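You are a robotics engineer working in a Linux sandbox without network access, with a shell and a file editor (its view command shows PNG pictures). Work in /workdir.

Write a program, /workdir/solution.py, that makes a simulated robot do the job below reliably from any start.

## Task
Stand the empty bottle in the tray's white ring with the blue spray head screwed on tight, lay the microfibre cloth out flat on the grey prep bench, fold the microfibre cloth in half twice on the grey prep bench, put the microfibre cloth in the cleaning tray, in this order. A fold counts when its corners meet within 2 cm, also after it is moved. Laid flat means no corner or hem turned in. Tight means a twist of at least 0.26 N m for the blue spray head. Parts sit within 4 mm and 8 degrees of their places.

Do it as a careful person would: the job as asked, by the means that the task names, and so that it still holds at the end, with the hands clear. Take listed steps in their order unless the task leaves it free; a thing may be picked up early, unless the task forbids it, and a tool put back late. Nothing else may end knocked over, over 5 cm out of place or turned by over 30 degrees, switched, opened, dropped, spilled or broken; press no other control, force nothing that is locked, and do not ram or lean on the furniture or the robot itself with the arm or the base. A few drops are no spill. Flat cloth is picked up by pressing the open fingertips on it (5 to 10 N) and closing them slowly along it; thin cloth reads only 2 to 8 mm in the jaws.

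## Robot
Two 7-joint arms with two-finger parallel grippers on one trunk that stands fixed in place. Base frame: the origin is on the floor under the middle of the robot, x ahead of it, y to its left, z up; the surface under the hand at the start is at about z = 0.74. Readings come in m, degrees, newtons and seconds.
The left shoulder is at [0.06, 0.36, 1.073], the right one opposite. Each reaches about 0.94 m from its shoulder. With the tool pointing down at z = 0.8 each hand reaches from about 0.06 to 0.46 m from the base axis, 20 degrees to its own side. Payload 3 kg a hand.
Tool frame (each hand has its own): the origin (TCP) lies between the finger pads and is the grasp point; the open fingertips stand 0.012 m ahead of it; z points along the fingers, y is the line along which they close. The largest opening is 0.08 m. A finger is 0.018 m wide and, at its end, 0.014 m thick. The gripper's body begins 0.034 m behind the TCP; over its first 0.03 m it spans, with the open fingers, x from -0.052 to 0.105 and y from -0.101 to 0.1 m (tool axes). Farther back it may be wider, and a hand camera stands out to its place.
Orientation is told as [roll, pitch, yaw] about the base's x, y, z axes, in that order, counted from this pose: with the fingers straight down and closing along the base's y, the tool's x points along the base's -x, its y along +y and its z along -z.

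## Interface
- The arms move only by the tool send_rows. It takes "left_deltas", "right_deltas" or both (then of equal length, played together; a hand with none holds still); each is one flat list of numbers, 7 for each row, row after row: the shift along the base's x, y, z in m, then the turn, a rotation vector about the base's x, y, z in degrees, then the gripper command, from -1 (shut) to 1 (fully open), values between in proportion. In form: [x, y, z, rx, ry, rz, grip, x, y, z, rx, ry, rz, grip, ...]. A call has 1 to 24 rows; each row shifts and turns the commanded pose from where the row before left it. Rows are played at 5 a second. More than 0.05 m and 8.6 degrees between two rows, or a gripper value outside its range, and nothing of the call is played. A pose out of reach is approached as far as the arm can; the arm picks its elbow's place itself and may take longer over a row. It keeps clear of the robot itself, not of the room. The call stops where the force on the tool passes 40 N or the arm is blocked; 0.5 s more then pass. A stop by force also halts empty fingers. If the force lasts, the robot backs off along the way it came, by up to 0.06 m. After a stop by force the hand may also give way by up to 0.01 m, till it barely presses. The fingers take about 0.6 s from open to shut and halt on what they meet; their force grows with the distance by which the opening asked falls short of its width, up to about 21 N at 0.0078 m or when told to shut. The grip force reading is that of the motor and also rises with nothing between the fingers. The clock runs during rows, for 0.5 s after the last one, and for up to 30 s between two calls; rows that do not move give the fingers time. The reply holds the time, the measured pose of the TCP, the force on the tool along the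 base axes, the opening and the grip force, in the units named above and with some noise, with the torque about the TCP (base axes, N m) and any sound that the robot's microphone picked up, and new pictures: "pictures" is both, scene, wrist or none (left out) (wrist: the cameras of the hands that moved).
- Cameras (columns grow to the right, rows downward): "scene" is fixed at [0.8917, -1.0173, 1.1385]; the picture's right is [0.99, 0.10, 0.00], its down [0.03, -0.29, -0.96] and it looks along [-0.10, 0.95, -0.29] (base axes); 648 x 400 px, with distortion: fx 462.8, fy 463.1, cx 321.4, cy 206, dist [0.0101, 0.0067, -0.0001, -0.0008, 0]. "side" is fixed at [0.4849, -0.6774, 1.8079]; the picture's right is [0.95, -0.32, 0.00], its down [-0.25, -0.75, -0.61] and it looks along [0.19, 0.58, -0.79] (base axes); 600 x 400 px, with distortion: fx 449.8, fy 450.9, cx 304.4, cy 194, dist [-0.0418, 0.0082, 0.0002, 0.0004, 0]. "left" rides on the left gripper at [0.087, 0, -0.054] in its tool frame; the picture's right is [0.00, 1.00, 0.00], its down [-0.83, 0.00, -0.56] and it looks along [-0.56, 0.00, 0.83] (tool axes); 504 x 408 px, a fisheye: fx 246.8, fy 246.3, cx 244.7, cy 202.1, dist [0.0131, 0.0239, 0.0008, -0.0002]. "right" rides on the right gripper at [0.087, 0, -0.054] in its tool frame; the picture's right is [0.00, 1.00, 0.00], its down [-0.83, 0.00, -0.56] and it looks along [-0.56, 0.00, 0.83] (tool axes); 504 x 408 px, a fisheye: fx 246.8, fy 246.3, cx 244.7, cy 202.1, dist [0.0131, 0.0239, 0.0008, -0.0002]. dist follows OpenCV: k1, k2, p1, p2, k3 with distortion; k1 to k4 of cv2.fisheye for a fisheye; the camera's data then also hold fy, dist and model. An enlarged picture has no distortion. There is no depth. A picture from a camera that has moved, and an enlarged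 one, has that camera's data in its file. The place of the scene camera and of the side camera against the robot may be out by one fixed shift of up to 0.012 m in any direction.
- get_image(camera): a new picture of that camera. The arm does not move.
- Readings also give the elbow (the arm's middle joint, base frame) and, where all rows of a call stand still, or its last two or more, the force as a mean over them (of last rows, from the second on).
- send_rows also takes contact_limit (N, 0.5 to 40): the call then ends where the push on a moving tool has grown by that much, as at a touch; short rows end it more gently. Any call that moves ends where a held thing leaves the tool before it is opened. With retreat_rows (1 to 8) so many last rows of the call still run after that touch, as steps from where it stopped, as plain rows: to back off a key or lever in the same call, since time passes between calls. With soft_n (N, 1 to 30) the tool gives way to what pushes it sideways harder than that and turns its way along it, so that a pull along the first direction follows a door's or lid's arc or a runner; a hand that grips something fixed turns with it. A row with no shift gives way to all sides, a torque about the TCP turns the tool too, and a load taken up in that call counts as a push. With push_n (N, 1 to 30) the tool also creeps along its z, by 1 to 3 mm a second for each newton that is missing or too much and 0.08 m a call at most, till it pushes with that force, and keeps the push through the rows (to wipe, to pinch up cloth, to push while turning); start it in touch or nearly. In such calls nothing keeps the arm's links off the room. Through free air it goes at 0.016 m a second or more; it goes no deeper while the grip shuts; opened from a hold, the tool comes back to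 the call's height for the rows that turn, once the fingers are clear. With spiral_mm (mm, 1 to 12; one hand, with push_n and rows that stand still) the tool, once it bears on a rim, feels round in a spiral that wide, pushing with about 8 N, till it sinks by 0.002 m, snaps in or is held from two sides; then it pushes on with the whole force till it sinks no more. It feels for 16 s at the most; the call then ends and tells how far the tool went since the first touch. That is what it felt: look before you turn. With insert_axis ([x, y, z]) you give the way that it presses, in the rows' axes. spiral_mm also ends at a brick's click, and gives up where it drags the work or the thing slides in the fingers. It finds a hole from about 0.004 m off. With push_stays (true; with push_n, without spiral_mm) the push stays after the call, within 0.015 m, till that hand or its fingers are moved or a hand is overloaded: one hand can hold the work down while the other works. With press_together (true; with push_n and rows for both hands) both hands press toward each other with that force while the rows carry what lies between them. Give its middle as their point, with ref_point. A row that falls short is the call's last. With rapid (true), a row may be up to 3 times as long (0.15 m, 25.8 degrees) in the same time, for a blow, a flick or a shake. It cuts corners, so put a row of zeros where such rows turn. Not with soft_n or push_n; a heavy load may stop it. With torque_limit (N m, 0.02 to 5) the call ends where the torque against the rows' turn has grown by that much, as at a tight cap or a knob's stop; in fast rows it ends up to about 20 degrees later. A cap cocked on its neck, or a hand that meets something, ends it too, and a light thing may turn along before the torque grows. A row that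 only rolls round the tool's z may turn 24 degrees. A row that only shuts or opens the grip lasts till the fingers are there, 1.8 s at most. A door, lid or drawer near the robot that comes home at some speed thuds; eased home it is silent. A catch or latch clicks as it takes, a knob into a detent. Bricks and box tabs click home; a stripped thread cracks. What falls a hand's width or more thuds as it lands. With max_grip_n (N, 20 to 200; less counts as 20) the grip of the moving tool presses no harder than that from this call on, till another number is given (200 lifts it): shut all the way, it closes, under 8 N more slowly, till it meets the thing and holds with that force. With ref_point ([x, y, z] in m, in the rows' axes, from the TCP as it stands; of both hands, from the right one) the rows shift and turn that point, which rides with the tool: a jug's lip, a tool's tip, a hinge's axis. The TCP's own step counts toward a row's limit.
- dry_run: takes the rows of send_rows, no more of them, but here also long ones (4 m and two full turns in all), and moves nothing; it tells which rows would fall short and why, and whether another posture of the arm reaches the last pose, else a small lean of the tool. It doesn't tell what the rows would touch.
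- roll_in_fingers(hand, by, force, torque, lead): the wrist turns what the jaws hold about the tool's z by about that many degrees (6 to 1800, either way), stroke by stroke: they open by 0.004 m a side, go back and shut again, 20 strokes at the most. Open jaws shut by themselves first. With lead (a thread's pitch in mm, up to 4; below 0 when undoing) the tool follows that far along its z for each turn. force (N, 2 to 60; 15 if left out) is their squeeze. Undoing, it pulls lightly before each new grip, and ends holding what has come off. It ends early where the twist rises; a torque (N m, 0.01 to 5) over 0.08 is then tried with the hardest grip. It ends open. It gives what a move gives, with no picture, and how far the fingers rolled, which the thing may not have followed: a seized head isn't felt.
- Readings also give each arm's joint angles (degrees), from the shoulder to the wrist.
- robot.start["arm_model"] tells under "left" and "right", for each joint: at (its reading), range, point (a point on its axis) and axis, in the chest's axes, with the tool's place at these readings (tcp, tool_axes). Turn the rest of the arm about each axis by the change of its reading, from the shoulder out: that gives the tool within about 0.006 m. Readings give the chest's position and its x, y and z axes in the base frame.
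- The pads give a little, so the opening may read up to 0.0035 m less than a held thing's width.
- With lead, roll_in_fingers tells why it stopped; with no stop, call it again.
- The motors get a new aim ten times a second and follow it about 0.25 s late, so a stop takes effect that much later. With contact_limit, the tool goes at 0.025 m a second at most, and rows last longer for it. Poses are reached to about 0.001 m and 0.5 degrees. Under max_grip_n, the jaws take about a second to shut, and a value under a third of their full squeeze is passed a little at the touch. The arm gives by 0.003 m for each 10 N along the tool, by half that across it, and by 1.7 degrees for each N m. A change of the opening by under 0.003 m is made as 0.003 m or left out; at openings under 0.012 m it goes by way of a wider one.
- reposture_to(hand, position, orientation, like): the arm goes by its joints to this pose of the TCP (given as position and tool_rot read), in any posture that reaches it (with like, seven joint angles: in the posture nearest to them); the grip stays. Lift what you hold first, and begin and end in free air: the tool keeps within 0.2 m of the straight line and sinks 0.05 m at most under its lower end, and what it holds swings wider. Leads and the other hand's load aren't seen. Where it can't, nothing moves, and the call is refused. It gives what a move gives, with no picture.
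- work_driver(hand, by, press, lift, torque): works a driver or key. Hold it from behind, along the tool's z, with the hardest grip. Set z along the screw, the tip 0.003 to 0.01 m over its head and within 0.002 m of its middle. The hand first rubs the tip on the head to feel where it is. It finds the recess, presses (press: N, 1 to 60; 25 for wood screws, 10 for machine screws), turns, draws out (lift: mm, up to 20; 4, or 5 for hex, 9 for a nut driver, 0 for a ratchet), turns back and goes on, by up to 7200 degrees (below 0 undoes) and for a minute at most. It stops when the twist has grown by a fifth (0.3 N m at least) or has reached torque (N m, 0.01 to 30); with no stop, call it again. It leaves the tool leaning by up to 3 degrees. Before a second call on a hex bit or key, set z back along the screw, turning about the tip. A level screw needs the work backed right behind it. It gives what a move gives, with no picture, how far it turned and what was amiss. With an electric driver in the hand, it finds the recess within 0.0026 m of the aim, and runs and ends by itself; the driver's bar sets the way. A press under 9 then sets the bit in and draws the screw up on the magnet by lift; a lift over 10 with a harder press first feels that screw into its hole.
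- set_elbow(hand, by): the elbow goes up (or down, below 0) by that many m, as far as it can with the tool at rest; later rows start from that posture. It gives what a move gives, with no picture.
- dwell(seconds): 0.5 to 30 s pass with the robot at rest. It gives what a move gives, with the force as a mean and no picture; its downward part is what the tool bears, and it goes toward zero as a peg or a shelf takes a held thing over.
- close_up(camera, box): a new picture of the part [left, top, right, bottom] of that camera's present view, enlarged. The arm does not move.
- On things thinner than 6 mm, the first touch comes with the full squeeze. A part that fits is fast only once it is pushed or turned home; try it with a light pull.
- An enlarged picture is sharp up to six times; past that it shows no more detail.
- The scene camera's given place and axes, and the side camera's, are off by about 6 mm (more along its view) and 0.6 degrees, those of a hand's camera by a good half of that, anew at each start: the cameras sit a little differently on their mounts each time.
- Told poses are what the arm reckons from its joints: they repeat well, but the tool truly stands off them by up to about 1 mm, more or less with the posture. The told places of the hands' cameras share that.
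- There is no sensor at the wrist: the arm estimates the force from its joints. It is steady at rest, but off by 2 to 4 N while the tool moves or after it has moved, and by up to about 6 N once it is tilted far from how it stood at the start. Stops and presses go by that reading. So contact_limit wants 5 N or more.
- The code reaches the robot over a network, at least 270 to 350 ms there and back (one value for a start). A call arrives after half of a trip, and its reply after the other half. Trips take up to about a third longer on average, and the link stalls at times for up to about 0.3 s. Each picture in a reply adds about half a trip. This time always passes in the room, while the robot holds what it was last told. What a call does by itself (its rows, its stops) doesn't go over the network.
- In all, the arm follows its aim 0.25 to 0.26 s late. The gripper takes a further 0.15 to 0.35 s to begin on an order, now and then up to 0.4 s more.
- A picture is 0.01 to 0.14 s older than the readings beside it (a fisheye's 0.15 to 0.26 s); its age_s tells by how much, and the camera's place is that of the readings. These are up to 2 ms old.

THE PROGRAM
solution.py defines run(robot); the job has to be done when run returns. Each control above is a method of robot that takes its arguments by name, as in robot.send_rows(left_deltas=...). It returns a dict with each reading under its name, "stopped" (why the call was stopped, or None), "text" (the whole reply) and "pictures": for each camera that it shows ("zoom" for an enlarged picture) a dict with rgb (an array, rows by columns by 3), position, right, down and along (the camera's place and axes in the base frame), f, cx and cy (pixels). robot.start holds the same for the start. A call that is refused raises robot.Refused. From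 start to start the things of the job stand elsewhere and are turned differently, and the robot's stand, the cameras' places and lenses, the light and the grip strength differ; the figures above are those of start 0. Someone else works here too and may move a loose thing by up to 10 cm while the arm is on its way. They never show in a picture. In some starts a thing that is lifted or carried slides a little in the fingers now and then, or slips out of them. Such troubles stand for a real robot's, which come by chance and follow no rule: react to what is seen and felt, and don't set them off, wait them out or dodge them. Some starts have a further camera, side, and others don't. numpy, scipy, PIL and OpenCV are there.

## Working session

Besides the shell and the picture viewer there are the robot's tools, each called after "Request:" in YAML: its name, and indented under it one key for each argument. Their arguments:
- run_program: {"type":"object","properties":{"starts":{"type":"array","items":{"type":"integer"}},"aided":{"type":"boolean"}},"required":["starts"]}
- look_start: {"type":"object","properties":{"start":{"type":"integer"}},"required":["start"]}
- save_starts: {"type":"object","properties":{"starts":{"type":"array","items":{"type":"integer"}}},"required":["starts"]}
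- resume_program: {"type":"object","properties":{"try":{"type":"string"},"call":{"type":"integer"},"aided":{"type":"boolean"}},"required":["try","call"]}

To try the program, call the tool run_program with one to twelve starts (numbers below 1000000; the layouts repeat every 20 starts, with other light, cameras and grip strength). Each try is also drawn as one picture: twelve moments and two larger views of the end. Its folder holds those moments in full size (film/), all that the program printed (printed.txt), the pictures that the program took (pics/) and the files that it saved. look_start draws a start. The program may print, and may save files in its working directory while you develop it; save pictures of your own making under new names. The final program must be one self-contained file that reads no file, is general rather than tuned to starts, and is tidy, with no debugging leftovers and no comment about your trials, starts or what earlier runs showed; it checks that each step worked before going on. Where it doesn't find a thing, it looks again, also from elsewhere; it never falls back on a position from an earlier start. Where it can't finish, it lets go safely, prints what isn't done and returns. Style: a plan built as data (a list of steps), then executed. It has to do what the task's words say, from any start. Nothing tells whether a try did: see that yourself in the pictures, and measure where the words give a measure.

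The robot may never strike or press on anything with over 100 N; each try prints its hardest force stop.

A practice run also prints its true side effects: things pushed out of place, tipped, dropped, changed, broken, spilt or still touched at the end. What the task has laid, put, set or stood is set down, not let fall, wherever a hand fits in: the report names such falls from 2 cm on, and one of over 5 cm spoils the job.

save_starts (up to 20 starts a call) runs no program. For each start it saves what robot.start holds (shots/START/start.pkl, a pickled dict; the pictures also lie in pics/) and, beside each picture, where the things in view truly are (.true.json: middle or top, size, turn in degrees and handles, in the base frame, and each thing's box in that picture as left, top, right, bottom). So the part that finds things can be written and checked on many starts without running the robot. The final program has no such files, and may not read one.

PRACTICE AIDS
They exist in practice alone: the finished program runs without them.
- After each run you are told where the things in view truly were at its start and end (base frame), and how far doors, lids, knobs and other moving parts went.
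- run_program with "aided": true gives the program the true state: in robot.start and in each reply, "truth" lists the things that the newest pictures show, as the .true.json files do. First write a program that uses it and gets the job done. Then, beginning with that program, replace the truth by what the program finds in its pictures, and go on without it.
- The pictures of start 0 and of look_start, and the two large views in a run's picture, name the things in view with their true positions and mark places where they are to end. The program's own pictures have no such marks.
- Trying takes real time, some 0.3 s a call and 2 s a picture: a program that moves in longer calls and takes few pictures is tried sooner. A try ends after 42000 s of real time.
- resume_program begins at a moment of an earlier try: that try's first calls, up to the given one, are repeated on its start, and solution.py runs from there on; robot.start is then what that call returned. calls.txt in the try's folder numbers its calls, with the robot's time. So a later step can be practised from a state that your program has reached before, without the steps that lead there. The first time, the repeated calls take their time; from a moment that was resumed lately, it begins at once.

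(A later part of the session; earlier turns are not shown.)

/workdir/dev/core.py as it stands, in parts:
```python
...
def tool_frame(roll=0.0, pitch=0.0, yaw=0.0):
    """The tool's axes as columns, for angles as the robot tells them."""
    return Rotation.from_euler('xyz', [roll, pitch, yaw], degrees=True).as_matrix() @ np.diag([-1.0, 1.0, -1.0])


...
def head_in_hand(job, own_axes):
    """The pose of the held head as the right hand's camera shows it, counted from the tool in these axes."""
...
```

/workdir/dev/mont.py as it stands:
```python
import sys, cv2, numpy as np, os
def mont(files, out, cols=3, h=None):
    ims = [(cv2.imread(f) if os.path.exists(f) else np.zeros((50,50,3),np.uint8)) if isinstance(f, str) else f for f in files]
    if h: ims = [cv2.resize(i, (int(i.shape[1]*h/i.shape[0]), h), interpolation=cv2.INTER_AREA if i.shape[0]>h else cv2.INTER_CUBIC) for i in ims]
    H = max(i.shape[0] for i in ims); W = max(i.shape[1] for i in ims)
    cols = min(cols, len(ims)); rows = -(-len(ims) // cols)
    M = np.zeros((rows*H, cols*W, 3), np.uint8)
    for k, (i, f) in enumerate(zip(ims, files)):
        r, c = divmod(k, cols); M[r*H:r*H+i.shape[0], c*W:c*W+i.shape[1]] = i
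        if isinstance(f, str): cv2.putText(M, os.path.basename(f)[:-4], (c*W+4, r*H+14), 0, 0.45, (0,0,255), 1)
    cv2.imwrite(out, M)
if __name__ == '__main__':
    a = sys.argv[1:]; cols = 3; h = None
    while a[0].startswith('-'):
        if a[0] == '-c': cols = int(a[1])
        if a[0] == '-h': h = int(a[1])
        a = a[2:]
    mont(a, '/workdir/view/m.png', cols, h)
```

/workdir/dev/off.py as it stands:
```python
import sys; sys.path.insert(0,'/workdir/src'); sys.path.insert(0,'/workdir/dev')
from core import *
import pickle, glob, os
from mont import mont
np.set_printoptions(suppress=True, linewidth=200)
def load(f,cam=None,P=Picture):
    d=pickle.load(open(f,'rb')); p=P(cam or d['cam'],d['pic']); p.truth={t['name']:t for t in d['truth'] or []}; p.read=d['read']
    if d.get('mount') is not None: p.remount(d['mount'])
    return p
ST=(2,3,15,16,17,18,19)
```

Request:
run_program:
  starts: [193,194,195,196,198,199,200]
  aided: true

```text
start 193: the program ran to its end; ended at 172 s after 111 calls; force stops 0; side effects: none; picture: runs/048_start193/film.png
truly, at the start (base frame, m): empty spray bottle middle [0.588, -0.02, 0.822], turned -98.0 degrees; blue spray head middle [0.588, -0.13, 0.844], turned -63.0 degrees; microfibre cloth middle [0.429, -0.243, 0.761], its own corners [[0.386, -0.137, 0.747], [0.407, -0.28, 0.742], [0.387, -0.229, 0.804], [0.508, -0.143, 0.742]], 30% lying open; grey prep bench top [0.665, 0.1, 0.74], turned -90.0 degrees; kit tray top [0.443, 0.41, 0.744], turned -90.0 degrees; new spray trigger middle [0.579, -0.113, 0.902], turned to -0.0 degrees (shut 0.0, open 22.0); steel stand middle [0.591, -0.136, 0.816], turned -63.0 degrees; cleaning tray middle [0.475, 0.41, 0.753], turned -90.0 degrees
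truly, at the end (base frame, m): empty spray bottle middle [0.587, -0.02, 0.822], turned -98.0 degrees; blue spray head middle [0.49, -0.009, 0.829], turned 118.0 degrees; microfibre cloth middle [0.429, -0.243, 0.761], its own corners [[0.386, -0.137, 0.747], [0.407, -0.28, 0.742], [0.387, -0.229, 0.804], [0.508, -0.143, 0.742]], 30% lying open; grey prep bench top [0.665, 0.1, 0.74], turned -90.0 degrees; kit tray top [0.443, 0.41, 0.744], turned -90.0 degrees; new spray trigger middle [0.499, -0.028, 0.771], turned to -0.0 degrees (shut 0.0, open 22.0); steel stand middle [0.591, -0.136, 0.816], turned -63.0 degrees; cleaning tray middle [0.475, 0.41, 0.753], turned -90.0 degrees
truly, parts that move: new spray trigger turns from 0 (shut) to 22 (open) degrees: -0 at the start, -0 to -0 on the way, -0 at the end
Could not set the spray head on the bottle: dropped on purpose
Could not find the bottle and the spray head: the spray head does not lie on its side
Could not find the bottle and the spray head: the spray head does not lie on its side
Could not find the bottle and the spray head: the spray head does not lie on its side
Could not find the bottle and the spray head: the spray head does not lie on its side
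Not done: find the bottle and the spray head; hold the bottle; set the spray head on the bottle; screw the spray head tight; find the bottle again; stand the bottle in the ring; lay the cloth out flat; fold the cloth in half; fold the cloth in half again; put the cloth in the tray; take the hands clear

start 194: the program ran to its end; ended at 288 s after 179 calls; force stops 0; side effects: none; picture: runs/048_start194/film.png
truly, at the start (base frame, m): empty spray bottle middle [0.549, 0.023, 0.822], turned -85.0 degrees; blue spray head middle [0.577, -0.067, 0.844], turned -94.0 degrees; microfibre cloth middle [0.379, -0.193, 0.761], its own corners [[0.336, -0.087, 0.747], [0.357, -0.23, 0.742], [0.337, -0.179, 0.804], [0.458, -0.093, 0.742]], 30% lying open; grey prep bench top [0.615, 0.15, 0.74], turned -90.0 degrees; kit tray top [0.393, 0.46, 0.744], turned -90.0 degrees; new spray trigger middle [0.578, -0.048, 0.902], turned to -0.0 degrees (shut 0.0, open 22.0); steel stand middle [0.577, -0.073, 0.816], turned -94.0 degrees
truly, at the end (base frame, m): empty spray bottle middle [0.551, 0.025, 0.822], turned -86.0 degrees; blue spray head middle [0.326, -0.378, 0.829], turned -154.0 degrees; microfibre cloth middle [0.379, -0.194, 0.76], its own corners [[0.336, -0.087, 0.747], [0.357, -0.23, 0.742], [0.339, -0.178, 0.805], [0.458, -0.093, 0.742]], 30% lying open; grey prep bench top [0.615, 0.15, 0.74], turned -90.0 degrees; kit tray top [0.393, 0.46, 0.744], turned -90.0 degrees; new spray trigger middle [0.345, -0.369, 0.771], turned to -0.0 degrees (shut 0.0, open 22.0); cleaning tray middle [0.425, 0.46, 0.753], turned -90.0 degrees
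truly, parts that move: new spray trigger turns from 0 (shut) to 22 (open) degrees: -0 at the start, -0 to -0 on the way, -0 at the end
Could not set the spray head on the bottle: dropped on purpose
Could not set the spray head on the bottle: the right hand has no proper hold of the spray head
Could not find the bottle and the spray head: the spray head does not lie on its side
Could not find the bottle and the spray head: the spray head does not lie on its side
Could not find the bottle and the spray head: the spray head does not lie on its side
Could not find the bottle and the spray head: the spray head does not lie on its side
Not done: find the bottle and the spray head; hold the bottle; set the spray head on the bottle; screw the spray head tight; find the bottle again; stand the bottle in the ring; lay the cloth out flat; fold the cloth in half; fold the cloth in half again; put the cloth in the tray; take the hands clear

start 195: the program ran to its end; ended at 161 s after 111 calls; force stops 0; side effects: none; picture: runs/048_start195/film.png
truly, at the start (base frame, m): empty spray bottle middle [0.637, -0.012, 0.822], turned -104.0 degrees; blue spray head middle [0.589, -0.13, 0.844], turned -95.0 degrees; microfibre cloth middle [0.429, -0.243, 0.761], its own corners [[0.386, -0.137, 0.747], [0.407, -0.28, 0.742], [0.387, -0.229, 0.804], [0.508, -0.143, 0.742]], 30% lying open; grey prep bench top [0.665, 0.1, 0.74], turned -90.0 degrees; kit tray top [0.443, 0.41, 0.744], turned -90.0 degrees; new spray trigger middle [0.591, -0.111, 0.902], turned to -0.0 degrees (shut 0.0, open 22.0); steel stand middle [0.589, -0.136, 0.816], turned -95.0 degrees
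truly, at the end (base frame, m): empty spray bottle middle [0.637, -0.012, 0.822], turned -104.0 degrees; blue spray head middle [0.496, -0.091, 0.761], turned -42.0 degrees; microfibre cloth middle [0.429, -0.243, 0.761], its own corners [[0.386, -0.137, 0.747], [0.407, -0.28, 0.742], [0.387, -0.229, 0.804], [0.509, -0.143, 0.743]], 30% lying open; grey prep bench top [0.665, 0.1, 0.74], turned -90.0 degrees; kit tray top [0.443, 0.41, 0.744], turned -90.0 degrees; steel stand middle [0.589, -0.136, 0.816], turned -95.0 degrees; new spray trigger middle [0.52, -0.036, 0.753], turned to -0.0 degrees (shut 0.0, open 22.0); cleaning tray middle [0.475, 0.41, 0.753], turned -90.0 degrees
truly, parts that move: new spray trigger turns from 0 (shut) to 22 (open) degrees: -0 at the start, -0 to -0 on the way, -0 at the end
Could not set the spray head on the bottle: dropped on purpose
Could not find the bottle and the spray head: the spray head lies where the hand cannot take it
Could not find the bottle and the spray head: the spray head lies where the hand cannot take it
Could not find the bottle and the spray head: the spray head lies where the hand cannot take it
Could not find the bottle and the spray head: the spray head lies where the hand cannot take it
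Not done: find the bottle and the spray head; hold the bottle; set the spray head on the bottle; screw the spray head tight; find the bottle again; stand the bottle in the ring; lay the cloth out flat; fold the cloth in half; fold the cloth in half again; put the cloth in the tray; take the hands clear

start 196: the program ran to its end; ended at 206 s after 127 calls; force stops 0; side effects: none; picture: runs/048_start196/film.png
truly, at the start (base frame, m): empty spray bottle middle [0.569, 0.05, 0.822], turned -80.0 degrees; blue spray head middle [0.574, -0.065, 0.844], turned -71.0 degrees; microfibre cloth middle [0.379, -0.143, 0.761], its own corners [[0.336, -0.037, 0.747], [0.357, -0.18, 0.742], [0.337, -0.129, 0.804], [0.458, -0.043, 0.742]], 30% lying open; grey prep bench top [0.615, 0.2, 0.74], turned -90.0 degrees; kit tray top [0.393, 0.51, 0.744], turned -90.0 degrees; new spray trigger middle [0.568, -0.047, 0.902], turned to -0.0 degrees (shut 0.0, open 22.0); steel stand middle [0.576, -0.07, 0.816], turned -71.0 degrees
truly, at the end (base frame, m): empty spray bottle middle [0.758, 0.152, 0.763], turned -8.0 degrees; blue spray head middle [0.588, 0.006, 0.829], turned 154.0 degrees; microfibre cloth middle [0.379, -0.143, 0.761], its own corners [[0.336, -0.037, 0.747], [0.357, -0.18, 0.742], [0.337, -0.129, 0.804], [0.458, -0.043, 0.742]], 30% lying open; grey prep bench top [0.615, 0.2, 0.74], turned -90.0 degrees; kit tray top [0.393, 0.51, 0.744], turned -90.0 degrees; steel stand middle [0.576, -0.07, 0.816], turned -71.0 degrees; new spray trigger middle [0.607, -0.003, 0.771], turned to -0.0 degrees (shut 0.0, open 22.0); cleaning tray middle [0.425, 0.51, 0.753], turned -90.0 degrees
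truly, parts that move: new spray trigger turns from 0 (shut) to 22 (open) degrees: -0 at the start, -0 to -0 on the way, -0 at the end
Could not set the spray head on the bottle: dropped on purpose
Could not find the bottle and the spray head: the spray head lies where the hand cannot take it
Could not find the bottle and the spray head: the spray head lies where the hand cannot take it
Could not find the bottle and the spray head: the spray head lies where the hand cannot take it
Could not find the bottle and the spray head: the spray head is not where it was
Not done: find the bottle and the spray head; hold the bottle; set the spray head on the bottle; screw the spray head tight; find the bottle again; stand the bottle in the ring; lay the cloth out flat; fold the cloth in half; fold the cloth in half again; put the cloth in the tray; take the hands clear

start 198: the program ran to its end; ended at 170 s after 111 calls; force stops 0; side effects: none; picture: runs/048_start198/film.png
truly, at the start (base frame, m): empty spray bottle middle [0.56, 0.034, 0.822], turned -100.0 degrees; blue spray head middle [0.544, -0.109, 0.844], turned -83.0 degrees; microfibre cloth middle [0.379, -0.193, 0.761], its own corners [[0.336, -0.087, 0.747], [0.357, -0.23, 0.742], [0.337, -0.179, 0.804], [0.458, -0.093, 0.742]], 30% lying open; grey prep bench top [0.615, 0.15, 0.74], turned -90.0 degrees; kit tray top [0.393, 0.46, 0.744], turned -90.0 degrees; new spray trigger middle [0.542, -0.09, 0.902], turned to -0.0 degrees (shut 0.0, open 22.0); steel stand middle [0.545, -0.115, 0.816], turned -83.0 degrees; cleaning tray middle [0.425, 0.46, 0.753], turned -90.0 degrees
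truly, at the end (base frame, m): empty spray bottle middle [0.56, 0.034, 0.822], turned -100.0 degrees; blue spray head middle [0.737, -0.117, 0.761], turned 158.0 degrees; microfibre cloth middle [0.378, -0.194, 0.761], its own corners [[0.336, -0.087, 0.746], [0.357, -0.23, 0.742], [0.337, -0.18, 0.804], [0.443, -0.09, 0.742]], 30% lying open; grey prep bench top [0.615, 0.15, 0.74], turned -90.0 degrees; kit tray top [0.393, 0.46, 0.744], turned -90.0 degrees; new spray trigger middle [0.686, -0.097, 0.789], turned to -0.0 degrees (shut 0.0, open 22.0); steel stand middle [0.545, -0.115, 0.816], turned -83.0 degrees; cleaning tray middle [0.425, 0.46, 0.753], turned -90.0 degrees
truly, parts that move: new spray trigger turns from 0 (shut) to 22 (open) degrees: -0 at the start, -0 to -0 on the way, -0 at the end
Could not set the spray head on the bottle: dropped on purpose
Could not find the bottle and the spray head: the spray head does not lie on its side
Could not find the bottle and the spray head: the spray head does not lie on its side
Could not find the bottle and the spray head: the spray head does not lie on its side
Could not find the bottle and the spray head: the spray head does not lie on its side
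Not done: find the bottle and the spray head; hold the bottle; set the spray head on the bottle; screw the spray head tight; find the bottle again; stand the bottle in the ring; lay the cloth out flat; fold the cloth in half; fold the cloth in half again; put the cloth in the tray; take the hands clear

start 199: the program ran to its end; ended at 196 s after 132 calls; force stops 0; side effects: none; picture: runs/048_start199/film.png
truly, at the start (base frame, m): empty spray bottle middle [0.592, 0.143, 0.822], turned -110.0 degrees; blue spray head middle [0.574, 0.029, 0.844], turned -121.0 degrees; microfibre cloth middle [0.429, -0.093, 0.761], its own corners [[0.386, 0.013, 0.747], [0.407, -0.13, 0.742], [0.387, -0.079, 0.804], [0.508, 0.007, 0.742]], 30% lying open; grey prep bench top [0.665, 0.25, 0.74], turned -90.0 degrees; kit tray top [0.443, 0.56, 0.744], turned -90.0 degrees; new spray trigger middle [0.584, 0.045, 0.902], turned to -0.0 degrees (shut 0.0, open 22.0); steel stand middle [0.571, 0.024, 0.816], turned -121.0 degrees
truly, at the end (base frame, m): empty spray bottle middle [0.593, 0.143, 0.822], turned -111.0 degrees; blue spray head middle [0.609, 0.124, 0.761], turned -20.0 degrees; microfibre cloth middle [0.429, -0.093, 0.761], its own corners [[0.386, 0.013, 0.747], [0.407, -0.13, 0.742], [0.387, -0.079, 0.804], [0.508, 0.007, 0.742]], 30% lying open; grey prep bench top [0.665, 0.25, 0.74], turned -90.0 degrees; kit tray top [0.443, 0.56, 0.744], turned -90.0 degrees; new spray trigger middle [0.611, 0.185, 0.753], turned to -0.0 degrees (shut 0.0, open 22.0); steel stand middle [0.571, 0.024, 0.816], turned -121.0 degrees; cleaning tray middle [0.475, 0.56, 0.753], turned -90.0 degrees
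truly, parts that move: new spray trigger turns from 0 (shut) to 22 (open) degrees: -0 at the start, -0 to -0 on the way, -0 at the end
Could not set the spray head on the bottle: dropped on purpose
Could not find the bottle and the spray head: a hand would strike the stand or the bottle
Could not find the bottle and the spray head: the spray head lies where the hand cannot take it
Could not find the bottle and the spray head: the spray head lies where the hand cannot take it
Could not find the bottle and the spray head: the spray head lies where the hand cannot take it
Not done: find the bottle and the spray head; hold the bottle; set the spray head on the bottle; screw the spray head tight; find the bottle again; stand the bottle in the ring; lay the cloth out flat; fold the cloth in half; fold the cloth in half again; put the cloth in the tray; take the hands clear

start 200: the program ran to its end; ended at 154 s after 94 calls; force stops 0; side effects: kit bottle is still touched; kit head is still touched; picture: runs/048_start200/film.png
truly, at the start (base frame, m): empty spray bottle middle [0.653, -0.015, 0.822], turned -89.0 degrees; blue spray head middle [0.617, -0.112, 0.844], turned -78.0 degrees; microfibre cloth middle [0.479, -0.193, 0.761], its own corners [[0.436, -0.087, 0.747], [0.457, -0.23, 0.742], [0.437, -0.179, 0.804], [0.558, -0.093, 0.742]], 30% lying open; grey prep bench top [0.715, 0.15, 0.74], turned -90.0 degrees; kit tray top [0.493, 0.46, 0.744], turned -90.0 degrees; new spray trigger middle [0.613, -0.093, 0.902], turned to -0.0 degrees (shut 0.0, open 22.0); cleaning tray middle [0.525, 0.46, 0.753], turned -90.0 degrees; steel stand middle [0.618, -0.118, 0.816], turned -78.0 degrees
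truly, at the end (base frame, m): empty spray bottle middle [0.652, -0.014, 0.822], turned -90.0 degrees; blue spray head middle [0.651, -0.01, 0.869], turned -76.0 degrees; microfibre cloth middle [0.479, -0.193, 0.761], its own corners [[0.436, -0.087, 0.747], [0.457, -0.23, 0.742], [0.437, -0.179, 0.804], [0.558, -0.093, 0.742]], 30% lying open; grey prep bench top [0.715, 0.15, 0.74], turned -90.0 degrees; kit tray top [0.493, 0.46, 0.744], turned -90.0 degrees; new spray trigger middle [0.646, 0.009, 0.927], turned to -0.0 degrees (shut 0.0, open 22.0); steel stand middle [0.618, -0.118, 0.816], turned -78.0 degrees
truly, parts that move: new spray trigger turns from 0 (shut) to 22 (open) degrees: -0 at the start, -0 to -0 on the way, -0 at the end
Could not set the spray head on the bottle: dropped on purpose
on neck 153.4
```

```bash
cd /workdir && for s in 194 196 199 200; do echo "=== $s"; awk '/dropped on purpose/{f=1} f' runs/048_start$s/log.txt | grep -v 'PIC\|search/go' | cut -c1-230 | head -42; done
```

```text
=== 194
=== 196
=== 199
=== 200
```

```bash
cd /workdir && for s in 194 196 ; do echo "=== $s"; awk '/_drop|let_go/{f=1} f' runs/048_start$s/log.txt | grep -v 'PIC' | sed 's/L([^)]*) y[-0-9]* w[0-9.]* //; s/T[-0-9.]*\/[-0-9.]* //' | cut -c1-190 | head -62; done
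```

```text
=== 194
74 let_go R(549 22 1083) y85 w50.0 b(551 23 822) y-86 t0 h(359 49 761) y-149 t97
76 let_go R(548 21 1133) y85 w50.0 b(550 23 822) y-86 t0 h(359 49 761) y-149 t97
77 let_go R(547 20 1134) y85 w50.0 b(550 24 822) y-86 t0 h(359 49 761) y-149 t97
80 release_bottle/go R(429 -360 1081) y29 w79.9 b(551 24 822) y-86 t0 h(359 49 761) y-149 t97
88 let_go/release_bottle R(429 -361 1081) y29 w79.9 b(551 24 822) y-86 t0 h(359 49 761) y-149 t97
== find the bottle and the spray head
91 search/go R(478 -101 1150) y0 w79.9 b(551 24 822) y-86 t0 h(359 49 761) y-149 t97
96 travel_alone/go R(384 -9 1001) y92 w79.9 b(551 24 822) y-86 t0 h(359 49 761) y-149 t97
101 go_down/go R(363 28 799) y121 w24.5 b(551 24 822) y-86 t0 h(359 49 761) y-149 t97
103 put_head_back/go_down R(363 28 758) y121 w24.5 b(551 24 822) y-86 t0 h(359 49 761) y-149 t97
104 put_head_back/grip R(363 28 758) y121 w2.7 b(551 24 822) y-86 t0 h(358 48 760) y-149 t97
108 put_head_back/go R(499 -174 1061) y44 w2.7 b(551 24 822) y-86 t0 h(518 -163 1060) y135 t90
111 find_parts/put_head_back R(499 -174 1061) y144 w2.7 b(551 24 822) y-86 t0 h(493 -174 1040) y0 t0
114 find_parts/put_head_back R(575 -73 1016) y185 w2.7 b(551 24 822) y-86 t0 h(569 -73 994) y0 t0
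116 put_head_back/lower_to_touch R(575 -73 986) y178 w2.7 b(551 24 822) y-86 t0 h(570 -73 964) y0 t0
120 put_head_back/lower_to_touch R(575 -73 904) y177 w2.7 b(551 24 822) y-86 t0 h(569 -73 883) y0 t0
128 find_parts/put_head_back R(498 -173 1061) y45 w79.9 b(551 24 822) y-86 t0 h(576 -77 857) y74 t4
131 travel_alone/go R(575 -73 1040) y-26 w79.9 b(551 24 822) y-86 t0 h(576 -77 857) y74 t4
136 travel_alone/go R(582 -72 980) y173 w79.9 b(551 24 822) y-86 t0 h(576 -77 857) y74 t4
140 travel_alone/go R(570 -69 1000) y74 w79.9 b(551 24 822) y-86 t0 h(576 -77 857) y74 t4
== hold the bottle
146 hold_bottle/go R(570 -68 1000) y74 w79.9 b(551 24 822) y-86 t0 h(576 -77 857) y74 t4
150 hold_bottle R(570 -68 1000) y74 w79.9 b(551 24 822) y-86 t0 h(576 -77 857) y74 t4
   > see_bottle [552.   23.2 740.1]
153 hold_bottle R(570 -68 1000) y74 w79.9 b(551 24 822) y-86 t0 h(576 -77 857) y74 t4
   > see_bottle [551.4  24.6 740.1]
156 hold_bottle R(570 -69 1000) y74 w79.9 b(551 24 822) y-86 t0 h(576 -77 857) y74 t4
   > see_bottle [551.3  23.7 740. ]
159 hold_bottle R(570 -68 1000) y74 w79.9 b(551 24 822) y-86 t0 h(576 -77 857) y74 t4
161 hold_bottle/grip R(570 -68 1000) y74 w79.9 b(551 24 822) y-86 t0 h(576 -77 857) y74 t4
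162 take_head/go R(580 -65 982) y74 w79.9 b(551 24 822) y-86 t0 h(576 -77 857) y74 t4
   > see_head [579.6 -66.5 931.7] [ -3.4   1.9 254.3]
166 set_head_on_neck/take_head R(578 -68 932) y74 w50.0 b(551 24 822) y-86 t0 h(576 -77 857) y74 t4
168 take_head/grip R(578 -68 932) y74 w19.0 b(551 24 822) y-86 t0 h(575 -76 857) y74 t4
   > head_in_hand [-1.6  0.2 -0.1] [ 0.  -0.  -0.4]
172 set_head_on_neck R(550 22 1082) y74 w19.0 b(551 24 822) y-86 t0 h(549 18 1007) y74 t0
   > head_in_hand [-4.6  0.3 -2.2] [ 0.   6.8 -0.2]
175 set_head_on_neck R(549 20 1085) y74 w19.0 b(551 23 822) y-86 t0 h(547 7 1010) y74 t6
183 set_head_on_neck/lower_to_touch R(549 20 946) y74 w19.0 b(552 25 822) y-86 t1 h(543 -1 874) y74 t13 stopped in row 7 (right hand): the force on the tool changed by as much as was asked; 
186 set_head_on_neck R(549 19 996) y74 w50.0 b(552 25 822) y-86 t1 h(545 -3 873) y78 t9
187 take_head/go R(551 23 994) y74 w79.9 b(552 25 822) y-86 t1 h(544 -3 873) y78 t9
   > see_head [548.4  15.4 933.9] [ 0.   0.  74.7]
191 take_head/go R(548 15 984) y74 w79.9 b(552 25 822) y-86 t1 h(544 -3 873) y78 t9
   > see_head [547.9  16.5 934.4] [ 0.   0.  71.7]
194 set_head_on_neck/take_head R(548 16 934) y71 w50.0 b(552 25 822) y-86 t1 h(544 -3 873) y78 t9
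195 take_head/grip R(548 16 934) y71 w26.9 b(552 25 822) y-86 t1 h(543 -2 873) y81 t9
196 set_down/lower_to_touch R(548 16 934) y71 w26.9 b(552 25 822) y-86 t1 h(543 -2 873) y81 t9 stopped in row 2 (right hand): the force on the tool changed by as much as was asked; the comma
199 let_go R(548 16 934) y71 w50.0 b(552 25 822) y-86 t1 h(331 -374 830) y-154 t177
200 let_go R(548 16 984) y71 w50.0 b(552 25 822) y-86 t1 h(326 -378 829) y-154 t179
201 let_go R(547 16 1000) y71 w50.0 b(552 25 822) y-86 t1 h(326 -378 829) y-154 t179
204 release_bottle/go R(429 -360 1080) y30 w79.9 b(552 25 822) y-86 t1 h(326 -378 829) y-154 t179
212 let_go/release_bottle R(430 -360 1080) y30 w79.9 b(551 25 822) y-86 t0 h(326 -378 829) y-154 t179
== find the bottle and the spray head
215 search/go R(479 -100 1150) y0 w79.9 b(551 25 822) y-86 t0 h(326 -378 829) y-154 t179
220 travel_alone/go R(317 -395 1001) y41 w79.9 b(551 25 822) y-86 t0 h(326 -378 829) y-154 t179
!! Trouble('the spray head does not lie on its side')
224 let_go R(317 -395 1001) y40 w79.9 b(551 25 822) y-86 t0 h(326 -378 829) y-154 t179
226 let_go R(317 -395 1001) y40 w79.9 b(551 25 822) y-86 t0 h(326 -378 829) y-154 t179
228 let_go R(317 -395 1000) y40 w79.9 b(551 25 822) y-86 t0 h(326 -378 829) y-154 t179
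229 let_go R(316 -395 1051) y40 w79.9 b(551 25 822) y-86 t0 h(326 -378 829) y-154 t179
230 let_go R(316 -395 1051) y40 w79.9 b(551 25 822) y-86 t0 h(326 -378 829) y-154 t179
231 let_go R(316 -395 1052) y40 w79.9 b(551 25 822) y-86 t0 h(326 -378 829) y-154 t179
=== 196
75 let_go R(571 47 1082) y108 w50.0 b(570 50 822) y-80 t0 h(510 63 812) y20 t138
77 let_go R(572 47 1132) y108 w50.0 b(570 50 822) y-80 t0 h(508 63 812) y21 t138
78 let_go R(572 46 1132) y108 w50.0 b(570 50 822) y-80 t0 h(507 63 812) y23 t138
81 release_bottle/go R(431 -361 1080) y29 w80.0 b(570 50 822) y-80 t0 h(504 64 813) y25 t138
89 let_go/release_bottle R(431 -361 1080) y29 w80.0 b(570 50 822) y-80 t0 h(460 75 761) y46 t97
== find the bottle and the spray head
92 search/go R(480 -101 1150) y0 w80.0 b(570 50 822) y-80 t0 h(460 75 761) y46 t97
97 travel_alone/go R(511 36 1000) y86 w80.0 b(570 50 822) y-80 t0 h(460 75 761) y46 t97
!! Trouble('the spray head lies where the hand cannot take it')
101 let_go R(511 36 1000) y86 w80.0 b(570 50 822) y-80 t0 h(460 75 761) y46 t97
103 let_go R(511 36 1000) y86 w80.0 b(570 50 822) y-80 t0 h(460 75 761) y46 t97
105 let_go R(511 36 1000) y86 w80.0 b(570 50 822) y-80 t0 h(460 75 761) y46 t97
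106 let_go R(512 35 1050) y86 w80.0 b(570 50 822) y-80 t0 h(460 75 761) y46 t97
107 let_go R(512 35 1050) y86 w80.0 b(570 50 822) y-80 t0 h(460 75 761) y46 t97
108 let_go R(513 34 1051) y86 w80.0 b(570 50 822) y-80 t0 h(460 75 761) y46 t97
== find the bottle and the spray head
111 search/go R(481 -101 1151) y0 w80.0 b(570 50 822) y-80 t0 h(460 75 761) y46 t97
116 travel_alone/go R(512 36 1000) y86 w80.0 b(570 50 822) y-80 t0 h(460 75 761) y46 t97
!! Trouble('the spray head lies where the hand cannot take it')
120 let_go R(512 36 1000) y86 w80.0 b(570 50 822) y-80 t0 h(460 75 761) y46 t97
122 let_go R(512 36 1000) y86 w80.0 b(570 50 822) y-80 t0 h(460 75 761) y46 t97
124 let_go R(511 36 1000) y86 w80.0 b(570 50 822) y-80 t0 h(460 75 761) y46 t97
125 let_go R(512 34 1051) y86 w80.0 b(570 50 822) y-80 t0 h(460 75 761) y46 t97
126 let_go R(512 35 1051) y86 w80.0 b(570 50 822) y-80 t0 h(460 75 761) y46 t97
127 let_go R(513 34 1052) y86 w80.0 b(570 50 822) y-80 t0 h(460 75 761) y46 t97
== find the bottle and the spray head
130 search/go R(481 -102 1150) y0 w80.0 b(570 50 822) y-80 t0 h(460 75 761) y46 t97
135 travel_alone/go R(511 36 1000) y86 w80.0 b(570 50 822) y-80 t0 h(460 75 761) y46 t97
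!! Trouble('the spray head lies where the hand cannot take it')
139 let_go R(511 35 1000) y86 w80.0 b(570 50 822) y-80 t0 h(460 75 761) y46 t97
141 let_go R(511 35 1000) y86 w80.0 b(570 50 822) y-80 t0 h(460 75 761) y46 t97
143 let_go R(511 36 1000) y86 w80.0 b(570 50 822) y-80 t0 h(460 75 761) y46 t97
144 let_go R(512 34 1051) y86 w80.0 b(570 50 822) y-80 t0 h(460 75 761) y46 t97
145 let_go R(512 34 1051) y86 w80.0 b(570 50 822) y-80 t0 h(460 75 761) y46 t97
146 let_go R(513 33 1051) y86 w80.0 b(570 50 822) y-80 t0 h(460 75 761) y46 t97
== find the bottle and the spray head
149 search/go R(481 -101 1150) y0 w80.0 b(570 50 822) y-80 t0 h(460 75 761) y46 t97
154 travel_alone/go R(512 36 1000) y86 w80.0 b(570 50 822) y-80 t0 h(460 75 761) y46 t97
160 go_down/go R(478 64 797) y137 w23.6 b(570 50 822) y-80 t0 h(460 75 761) y46 t97
162 put_head_back/go_down R(479 64 757) y137 w23.6 b(570 50 822) y-80 t0 h(460 75 761) y46 t97
163 put_head_back/grip R(479 64 757) y137 w2.6 b(570 50 822) y-80 t0 h(459 74 760) y47 t97
167 put_head_back/go R(501 -171 1060) y44 w2.4 b(570 50 822) y-80 t0 h(508 -161 1042) y-114 t141
170 find_parts/put_head_back R(502 -172 1059) y165 w2.4 b(570 50 822) y-80 t0 h(503 -154 1048) y-116 t51
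173 find_parts/put_head_back R(577 -71 1015) y179 w2.4 b(570 50 822) y-80 t0 h(578 -54 1003) y-116 t51
175 put_head_back/lower_to_touch R(577 -71 985) y175 w2.4 b(570 50 822) y-80 t0 h(579 -54 973) y-116 t51
179 put_head_back/lower_to_touch R(577 -72 920) y181 w2.4 b(570 50 822) y-80 t0 h(579 -54 908) y-116 t51 stopped in row 16 (right hand): the force on the tool changed by as much as was asked
187 find_parts/put_head_back R(500 -170 1060) y45 w80.0 b(758 152 763) y-8 t90 h(588 6 829) y154 t179
191 travel_alone/go R(575 -70 1040) y-25 w80.0 b(758 152 763) y-8 t90 h(588 6 829) y154 t179
197 travel_alone/go R(545 -10 979) y180 w80.0 b(758 152 763) y-8 t90 h(588 6 829) y154 t179
!! Trouble('the spray head is not where it was')
199 let_go R(545 -10 980) y180 w80.0 b(758 152 763) y-8 t90 h(588 6 829) y154 t179
201 let_go R(545 -10 980) y180 w80.0 b(758 152 763) y-8 t90 h(588 6 829) y154 t179
202 let_go R(545 -10 980) y180 w80.0 b(758 152 763) y-8 t90 h(588 6 829) y154 t179
204 let_go R(544 -9 1030) y180 w80.0 b(758 152 763) y-8 t90 h(588 6 829) y154 t179
205 let_go R(544 -9 1030) y180 w80.0 b(758 152 763) y-8 t90 h(588 6 829) y154 t179
206 let_go R(544 -8 1030) y180 w80.0 b(758 152 763) y-8 t90 h(588 6 829) y154 t179
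```

```bash
cd /workdir && ls runs/048_start194/*head_in_hand.jpg runs/048_start200/*head_in_hand.jpg; python dev/mont.py -c 4 -h 420 runs/048_start194/*head_in_hand.jpg; grep -h 'head_in_hand \[' runs/046_start*/log.txt runs/048_start200/log.txt | paste - - | sed 's/   > head_in_hand//g'
```

```text
runs/048_start194/050_head_in_hand.jpg
runs/048_start194/051_head_in_hand.jpg
runs/048_start194/052_head_in_hand.jpg
runs/048_start194/053_head_in_hand.jpg
runs/048_start200/048_head_in_hand.jpg
runs/048_start200/049_head_in_hand.jpg
runs/048_start200/050_head_in_hand.jpg
runs/048_start200/051_head_in_hand.jpg
 [0.5 0.2 0.1] [0.  0.5 0.3]	 [0.4 0.1 0.5] [0.  1.9 0. ]
 [ 0.6  0.  -0.3] [ 0.   1.2 -0.3]	 [ 0.8  0.  -0.2] [ 0.   2.6 -0.2]
 [-2.6 -0.3  2.9] [ 0.  -1.2  0.2]	 [ 0.8 -0.5 -0.1] [0.  3.1 0.3]
 [ 1.2 -0.2 -0.4] [0.  2.5 0.1]	 [0.4 0.2 0.4] [0.  2.8 0. ]
 [ 1.  -0.3 -0.2] [0.  1.7 0.5]	 [ 1.3 -0.4 -0. ] [0.  1.4 0.4]
 [ 0.6 -0.4  0.4] [0.  1.6 0.2]	 [ 0.4  0.3 -0.4] [ 0.   0.3 -0.2]
 [ 0.5 -0.2  0.4] [ 0.   2.6 -0.2]	 [1.1 0.5 0.6] [ 0.   2.  -0.1]
 [0.9 0.6 0.4] [ 0.   2.3 -0.1]	 [ 1.1 -0.1 -0.3] [ 0.   0.6 -0. ]
 [ 0.6 -0.   0.3] [0.  2.1 0.1]	 [-3.5  0.3  2.7] [ 0.  -1.6 -0. ]
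 [ 0.6  0.3 -0.5] [ 0.   2.3 -0. ]	 [ 0.   0.  -0.8] [ 0.  -0.3 -0.3]
 [-1.5  0.4  0.9] [ 0.  -0.9 -0.5]	 [-1.4 -0.4 -0.1] [0.  1.3 0.2]
 [-1.1 -0.7  0.3] [0.  2.  0.2]	 [ 1.5 -0.3  0.1] [ 0.   0.7 -0.3]
 [ 1.8 -0.4  0.6] [ 0.   2.3 -0.3]	 [ 0.6 -0.1 -0.2] [0.  0.6 0.2]
 [1.  0.3 0.5] [ 0.   2.2 -0. ]	
```

View /workdir/view/m.png

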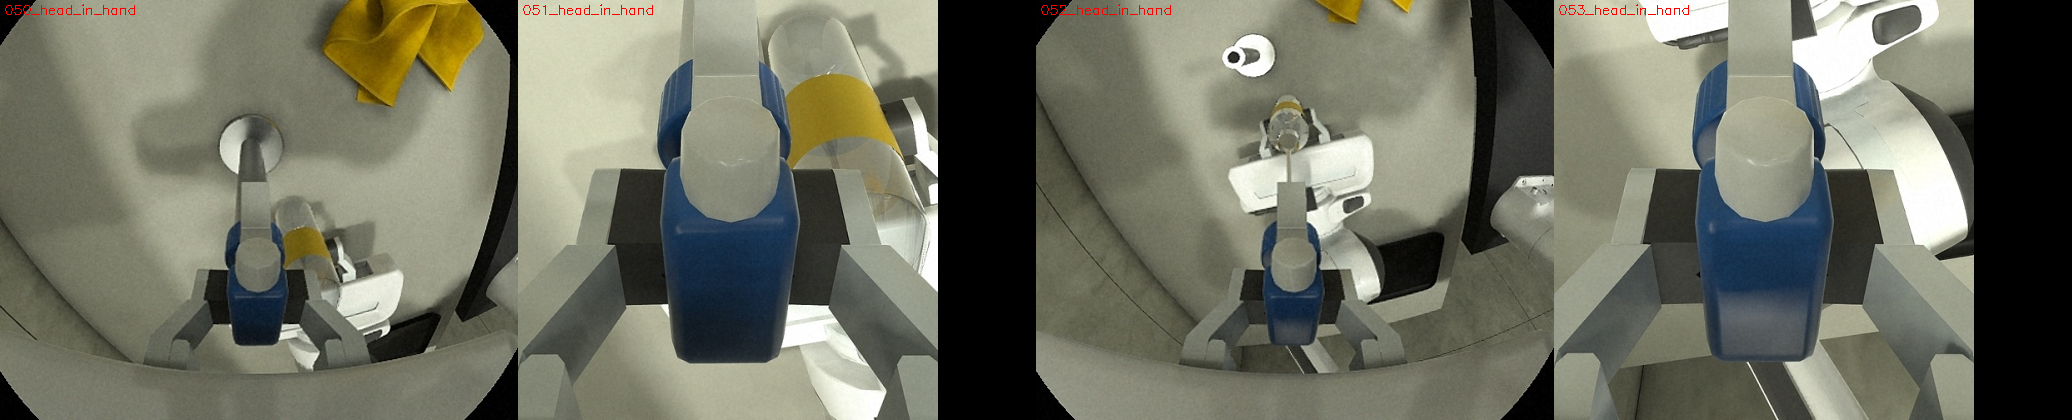

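```bash
cd /workdir && cat > /tmp/hh.py <<'E'
import sys; sys.path.insert(0,'/workdir/dev')
from off import *
rows=[]
for d in sorted(glob.glob('/workdir/runs/0*_start*')):
    g=sorted(glob.glob(d+'/*head_in_hand.pkl'))
    if len(g)<4: continue
    for k in range(0,len(g)-3,4):
        out=[]
        for j in (0,2):
            try: w,c=load(g[k+j]),load(g[k+j+1])
            except Exception as e: out=None; break
            r=c.read; place=np.array(r['right_position']); F=tool_frame(*r['right_tool_rot'])
            t=c.truth.get('blue spray head'); 
            if t is None: out=None; break
            out.append(((np.array(t['centre'])-place)@F*1000, t['tilt'], (np.array(c.truth['new spray trigger']['centre'])-place)@F*1000))
        if out: print(d[-12:],os.path.basename(g[k])[:3],'centre',out[0][0].round(0),'d',(out[1][0]-out[0][0]).round(0),'tilt',out[0][1],out[1][1],'trig',out[0][2].round(0),'d',(out[1][2]-out[0][2]).round(0))
E
python /tmp/hh.py | tail -80
```

```text
/024_start19 031 centre [-7.  1. 76.] d [-580.  676.  109.] tilt 0 0 trig [-27.   0.  18.] d [-576.  667.  109.]
s/024_start8 031 centre [-6. -0. 76.] d [-482.  618.  107.] tilt 0 0 trig [-25.  -0.  18.] d [-480.  609.  107.]
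/025_start13 031 centre [-7. -0. 76.] d [0. 0. 0.] tilt 0 0 trig [-26.  -0.  18.] d [0. 0. 0.]
/025_start19 031 centre [-8. -0. 76.] d [ 1.  0. -1.] tilt 0 0 trig [-27.  -1.  18.] d [ 0. -0. -1.]
s/025_start4 031 centre [-6.  0. 76.] d [ 0.  0. -1.] tilt 0 0 trig [-26.   0.  18.] d [0. 0. 0.]
s/025_start8 031 centre [-6. -1. 76.] d [0. 0. 0.] tilt 0 0 trig [-25.  -1.  18.] d [-0.  0.  0.]
s/025_start9 031 centre [-6.  0. 76.] d [ 1. -0.  0.] tilt 0 0 trig [-25.   0.  18.] d [ 0. -1.  0.]
/026_start19 031 centre [-6.  0. 76.] d [-0. -1. -1.] tilt 0 0 trig [-26.  -1.  18.] d [ 0.  0. -1.]
s/026_start2 031 centre [-7. -0. 77.] d [1. 1. 0.] tilt 0 0 trig [-26.   0.  19.] d [-0. -0.  0.]
s/026_start4 031 centre [-6.  1. 76.] d [-0. -0. -1.] tilt 0 0 trig [-26.   1.  17.] d [-0. -0. -1.]
s/026_start8 031 centre [-6. -0. 77.] d [-0.  0. -0.] tilt 0 0 trig [-25.  -0.  19.] d [-1.  0. -0.]
030_start120 031 centre [-5. -0. 76.] d [-0.  0.  0.] tilt 0 0 trig [-25.  -1.  18.] d [-0.  1.  0.]
030_start122 031 centre [-6. -1. 76.] d [-0.  1.  0.] tilt 0 0 trig [-25.   0.  18.] d [-0.  1.  0.]
030_start123 031 centre [-4. -1. 76.] d [-0.  1.  0.] tilt 0 0 trig [-25.  -0.  18.] d [ 1. -0.  0.]
030_start124 031 centre [-6.  1. 76.] d [ 0. -0.  0.] tilt 0 0 trig [-26.   1.  18.] d [1. 1. 0.]
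030_start125 031 centre [-5. -1. 76.] d [-0. -0.  1.] tilt 0 0 trig [-24.  -1.  18.] d [-1. -0.  1.]
030_start126 031 centre [-6. -0. 76.] d [0. 1. 0.] tilt 0 0 trig [-25.  -0.  18.] d [-0. -0. -0.]
030_start127 031 centre [-5.  1. 76.] d [ 1. -0.  0.] tilt 0 0 trig [-24.   1.  18.] d [-0. -1.  0.]
030_start128 031 centre [-6. -1. 76.] d [ 1.  0. -0.] tilt 0 0 trig [-25.  -1.  18.] d [ 1.  1. -0.]
030_start130 031 centre [-6.  1. 76.] d [ 0. -0. -1.] tilt 0 0 trig [-25.   1.  18.] d [ 0. -0. -1.]
030_start131 031 centre [-4.  0. 76.] d [-0. -0.  0.] tilt 0 0 trig [-23.   0.  18.] d [-0. -1.  0.]
031_start132 030 centre [-6. -0. 76.] d [-0. -0.  1.] tilt 0 0 trig [-25.  -0.  18.] d [ 0. -0.  1.]
031_start133 030 centre [-6.  1. 76.] d [ 2.  0. -0.] tilt 0 0 trig [-25.  -0.  18.] d [ 1.  0. -0.]
031_start134 030 centre [-7.  0. 76.] d [ 1. -1. -0.] tilt 0 0 trig [-26.  -0.  18.] d [ 1.  0. -0.]
031_start135 030 centre [-6. -0. 76.] d [ 0. -0. -0.] tilt 0 0 trig [-25.   0.  18.] d [ 0. -0. -0.]
031_start136 030 centre [-6.  1. 76.] d [-0. -0. -0.] tilt 0 0 trig [-26.   0.  18.] d [ 1. -0. -1.]
031_start137 030 centre [-7.  0. 76.] d [ 0. -1. -0.] tilt 0 0 trig [-26.   1.  18.] d [ 0. -1. -0.]
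031_start138 030 centre [-5.  1. 76.] d [ 0. -1.  0.] tilt 0 0 trig [-24.  -0.  18.] d [ 0. -0.  0.]
031_start139 030 centre [-6.  0. 76.] d [ 0.  0. -0.] tilt 0 0 trig [-25.   0.  18.] d [ 0.  0. -0.]
031_start140 030 centre [-6. -1. 75.] d [-0.  0.  0.] tilt 0 0 trig [-25.   0.  17.] d [ 0. -1.  1.]
031_start141 030 centre [-6. -0. 76.] d [ 0. -0. -0.] tilt 0 0 trig [-25.  -0.  18.] d [ 0. -0.  1.]
031_start142 030 centre [-4. -0. 76.] d [ 0. -0. -1.] tilt 0 0 trig [-24.  -1.  18.] d [ 0. -0. -1.]
031_start143 030 centre [-6.  0. 76.] d [-0.  1.  1.] tilt 0 0 trig [-25.   0.  18.] d [-0. -0.  1.]
033_start156 030 centre [-5. -1. 76.] d [0. 1. 0.] tilt 0 0 trig [-24.  -0.  18.] d [-0. -0.  0.]
033_start157 030 centre [-5. -1. 77.] d [ 0.  1. -0.] tilt 0 0 trig [-25.  -0.  19.] d [ 1.  0. -0.]
033_start159 030 centre [-6.  0. 75.] d [1. 0. 0.] tilt 0 0 trig [-25.  -0.  17.] d [1. 0. 0.]
033_start160 030 centre [-4. -0. 76.] d [0. 0. 1.] tilt 0 0 trig [-24.  -0.  18.] d [0. 0. 1.]
033_start161 030 centre [-8. -0. 75.] d [ 2. -1.  1.] tilt 0 0 trig [-26.  -0.  17.] d [2. 0. 1.]
033_start162 030 centre [-5.  0. 76.] d [0. 0. 0.] tilt 0 0 trig [-25.  -0.  18.] d [0. 0. 0.]
033_start163 030 centre [-5. -1. 76.] d [-1.  0. -0.] tilt 0 0 trig [-24.  -0.  18.] d [-1. -1. -0.]
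033_start164 030 centre [-7.  0. 77.] d [ 0. -0. -0.] tilt 0 0 trig [-27.   0.  19.] d [ 0. -0. -0.]
033_start165 030 centre [-5. -0. 76.] d [ 0. -0.  0.] tilt 0 0 trig [-25.  -0.  18.] d [ 0. -0.  0.]
033_start166 030 centre [-6.  1. 76.] d [-0. -1. -0.] tilt 0 0 trig [-25.   0.  18.] d [-0. -1. -0.]
033_start167 030 centre [-5. -0. 76.] d [-2.  1.  0.] tilt 0 0 trig [-24.  -0.  18.] d [-2.  1.  0.]
034_start168 030 centre [-6.  0. 76.] d [ 1. -0.  0.] tilt 0 0 trig [-25.  -0.  18.] d [ 1. -0.  0.]
034_start169 030 centre [-5.  1. 76.] d [-0. -1. -0.] tilt 0 0 trig [-25.  -0.  18.] d [0. 0. 0.]
034_start170 030 centre [-6.  1. 76.] d [-0. -0.  0.] tilt 0 0 trig [-26.  -1.  18.] d [1. 1. 0.]
034_start171 030 centre [-5. -0. 76.] d [ 0. -1.  0.] tilt 0 0 trig [-24.  -0.  18.] d [-0.  0.  0.]
034_start172 030 centre [-6. -1. 76.] d [ 0. -0.  0.] tilt 0 0 trig [-24.  -1.  18.] d [-1.  0.  0.]
034_start173 030 centre [-5. -0. 76.] d [-0.  1. -0.] tilt 0 0 trig [-25.  -0.  18.] d [-0.  1. -0.]
034_start174 030 centre [-6. -1. 75.] d [-0.  0. -0.] tilt 0 0 trig [-25.  -0.  17.] d [-0.  0. -0.]
034_start175 030 centre [-7.  0. 76.] d [ 1. -0.  1.] tilt 0 0 trig [-26.   1.  18.] d [ 1. -0.  1.]
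034_start176 030 centre [-5.  1. 77.] d [-1.  0. -0.] tilt 0 0 trig [-25.  -0.  19.] d [ 0.  1. -0.]
034_start177 030 centre [-6. -1. 76.] d [ 1. -0. -0.] tilt 0 0 trig [-25.  -0.  18.] d [ 1. -0. -0.]
034_start178 030 centre [-6.  1. 76.] d [-1. -1.  0.] tilt 0 0 trig [-25.   0.  18.] d [-0. -0.  0.]
034_start179 030 centre [-7. -0. 76.] d [0. 0. 0.] tilt 0 0 trig [-25.   0.  18.] d [-0. -0.  0.]
046_start180 030 centre [-5. -0. 76.] d [-0. -0.  0.] tilt 0 0 trig [-24.  -0.  18.] d [-0. -0.  0.]
046_start181 030 centre [-5. -0. 76.] d [ 1.  0. -0.] tilt 0 0 trig [-25.  -0.  18.] d [ 1.  0. -0.]
046_start182 030 centre [-6.  0. 75.] d [ 0. -0.  1.] tilt 0 0 trig [-25.  -0.  17.] d [ 0. -0.  1.]
046_start183 030 centre [-6.  0. 77.] d [-0.  1.  0.] tilt 0 0 trig [-25.   0.  19.] d [0. 1. 0.]
046_start184 030 centre [-5. -0. 77.] d [-1. -0. -1.] tilt 0 0 trig [-25.  -0.  19.] d [-1. -0. -1.]
046_start185 030 centre [-6. -0. 76.] d [ 0. -1.  0.] tilt 0 0 trig [-24.   0.  18.] d [ 0. -1.  1.]
046_start186 030 centre [-6.  1. 76.] d [ 1. -0. -0.] tilt 0 0 trig [-25.   1.  18.] d [-0.  0.  1.]
046_start187 030 centre [-7.  0. 76.] d [ 0. -1. -0.] tilt 0 0 trig [-25.  -0.  18.] d [ 0. -1. -0.]
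046_start188 030 centre [-6. -0. 77.] d [1. 0. 0.] tilt 0 0 trig [-25.  -1.  19.] d [1. 0. 0.]
046_start189 030 centre [-5. -0. 77.] d [-0.  0. -0.] tilt 0 0 trig [-24.  -0.  19.] d [-0.  0. -0.]
046_start190 030 centre [-3.  0. 77.] d [-1. -0.  0.] tilt 0 0 trig [-22.   0.  19.] d [-1. -0.  0.]
046_start191 030 centre [-6.  0. 75.] d [-0. -0.  0.] tilt 0 0 trig [-25.   0.  17.] d [-0. -0.  0.]
048_start194 050 centre [ 4. -1. 75.] d [ 1.  0. -0.] tilt 4 0 trig [23. -0. 18.] d [-0. -1. -0.]
048_start200 048 centre [-5. -0. 75.] d [-0. -0. -1.] tilt 0 0 trig [-25.  -0.  18.] d [ 0.  0. -1.]
```

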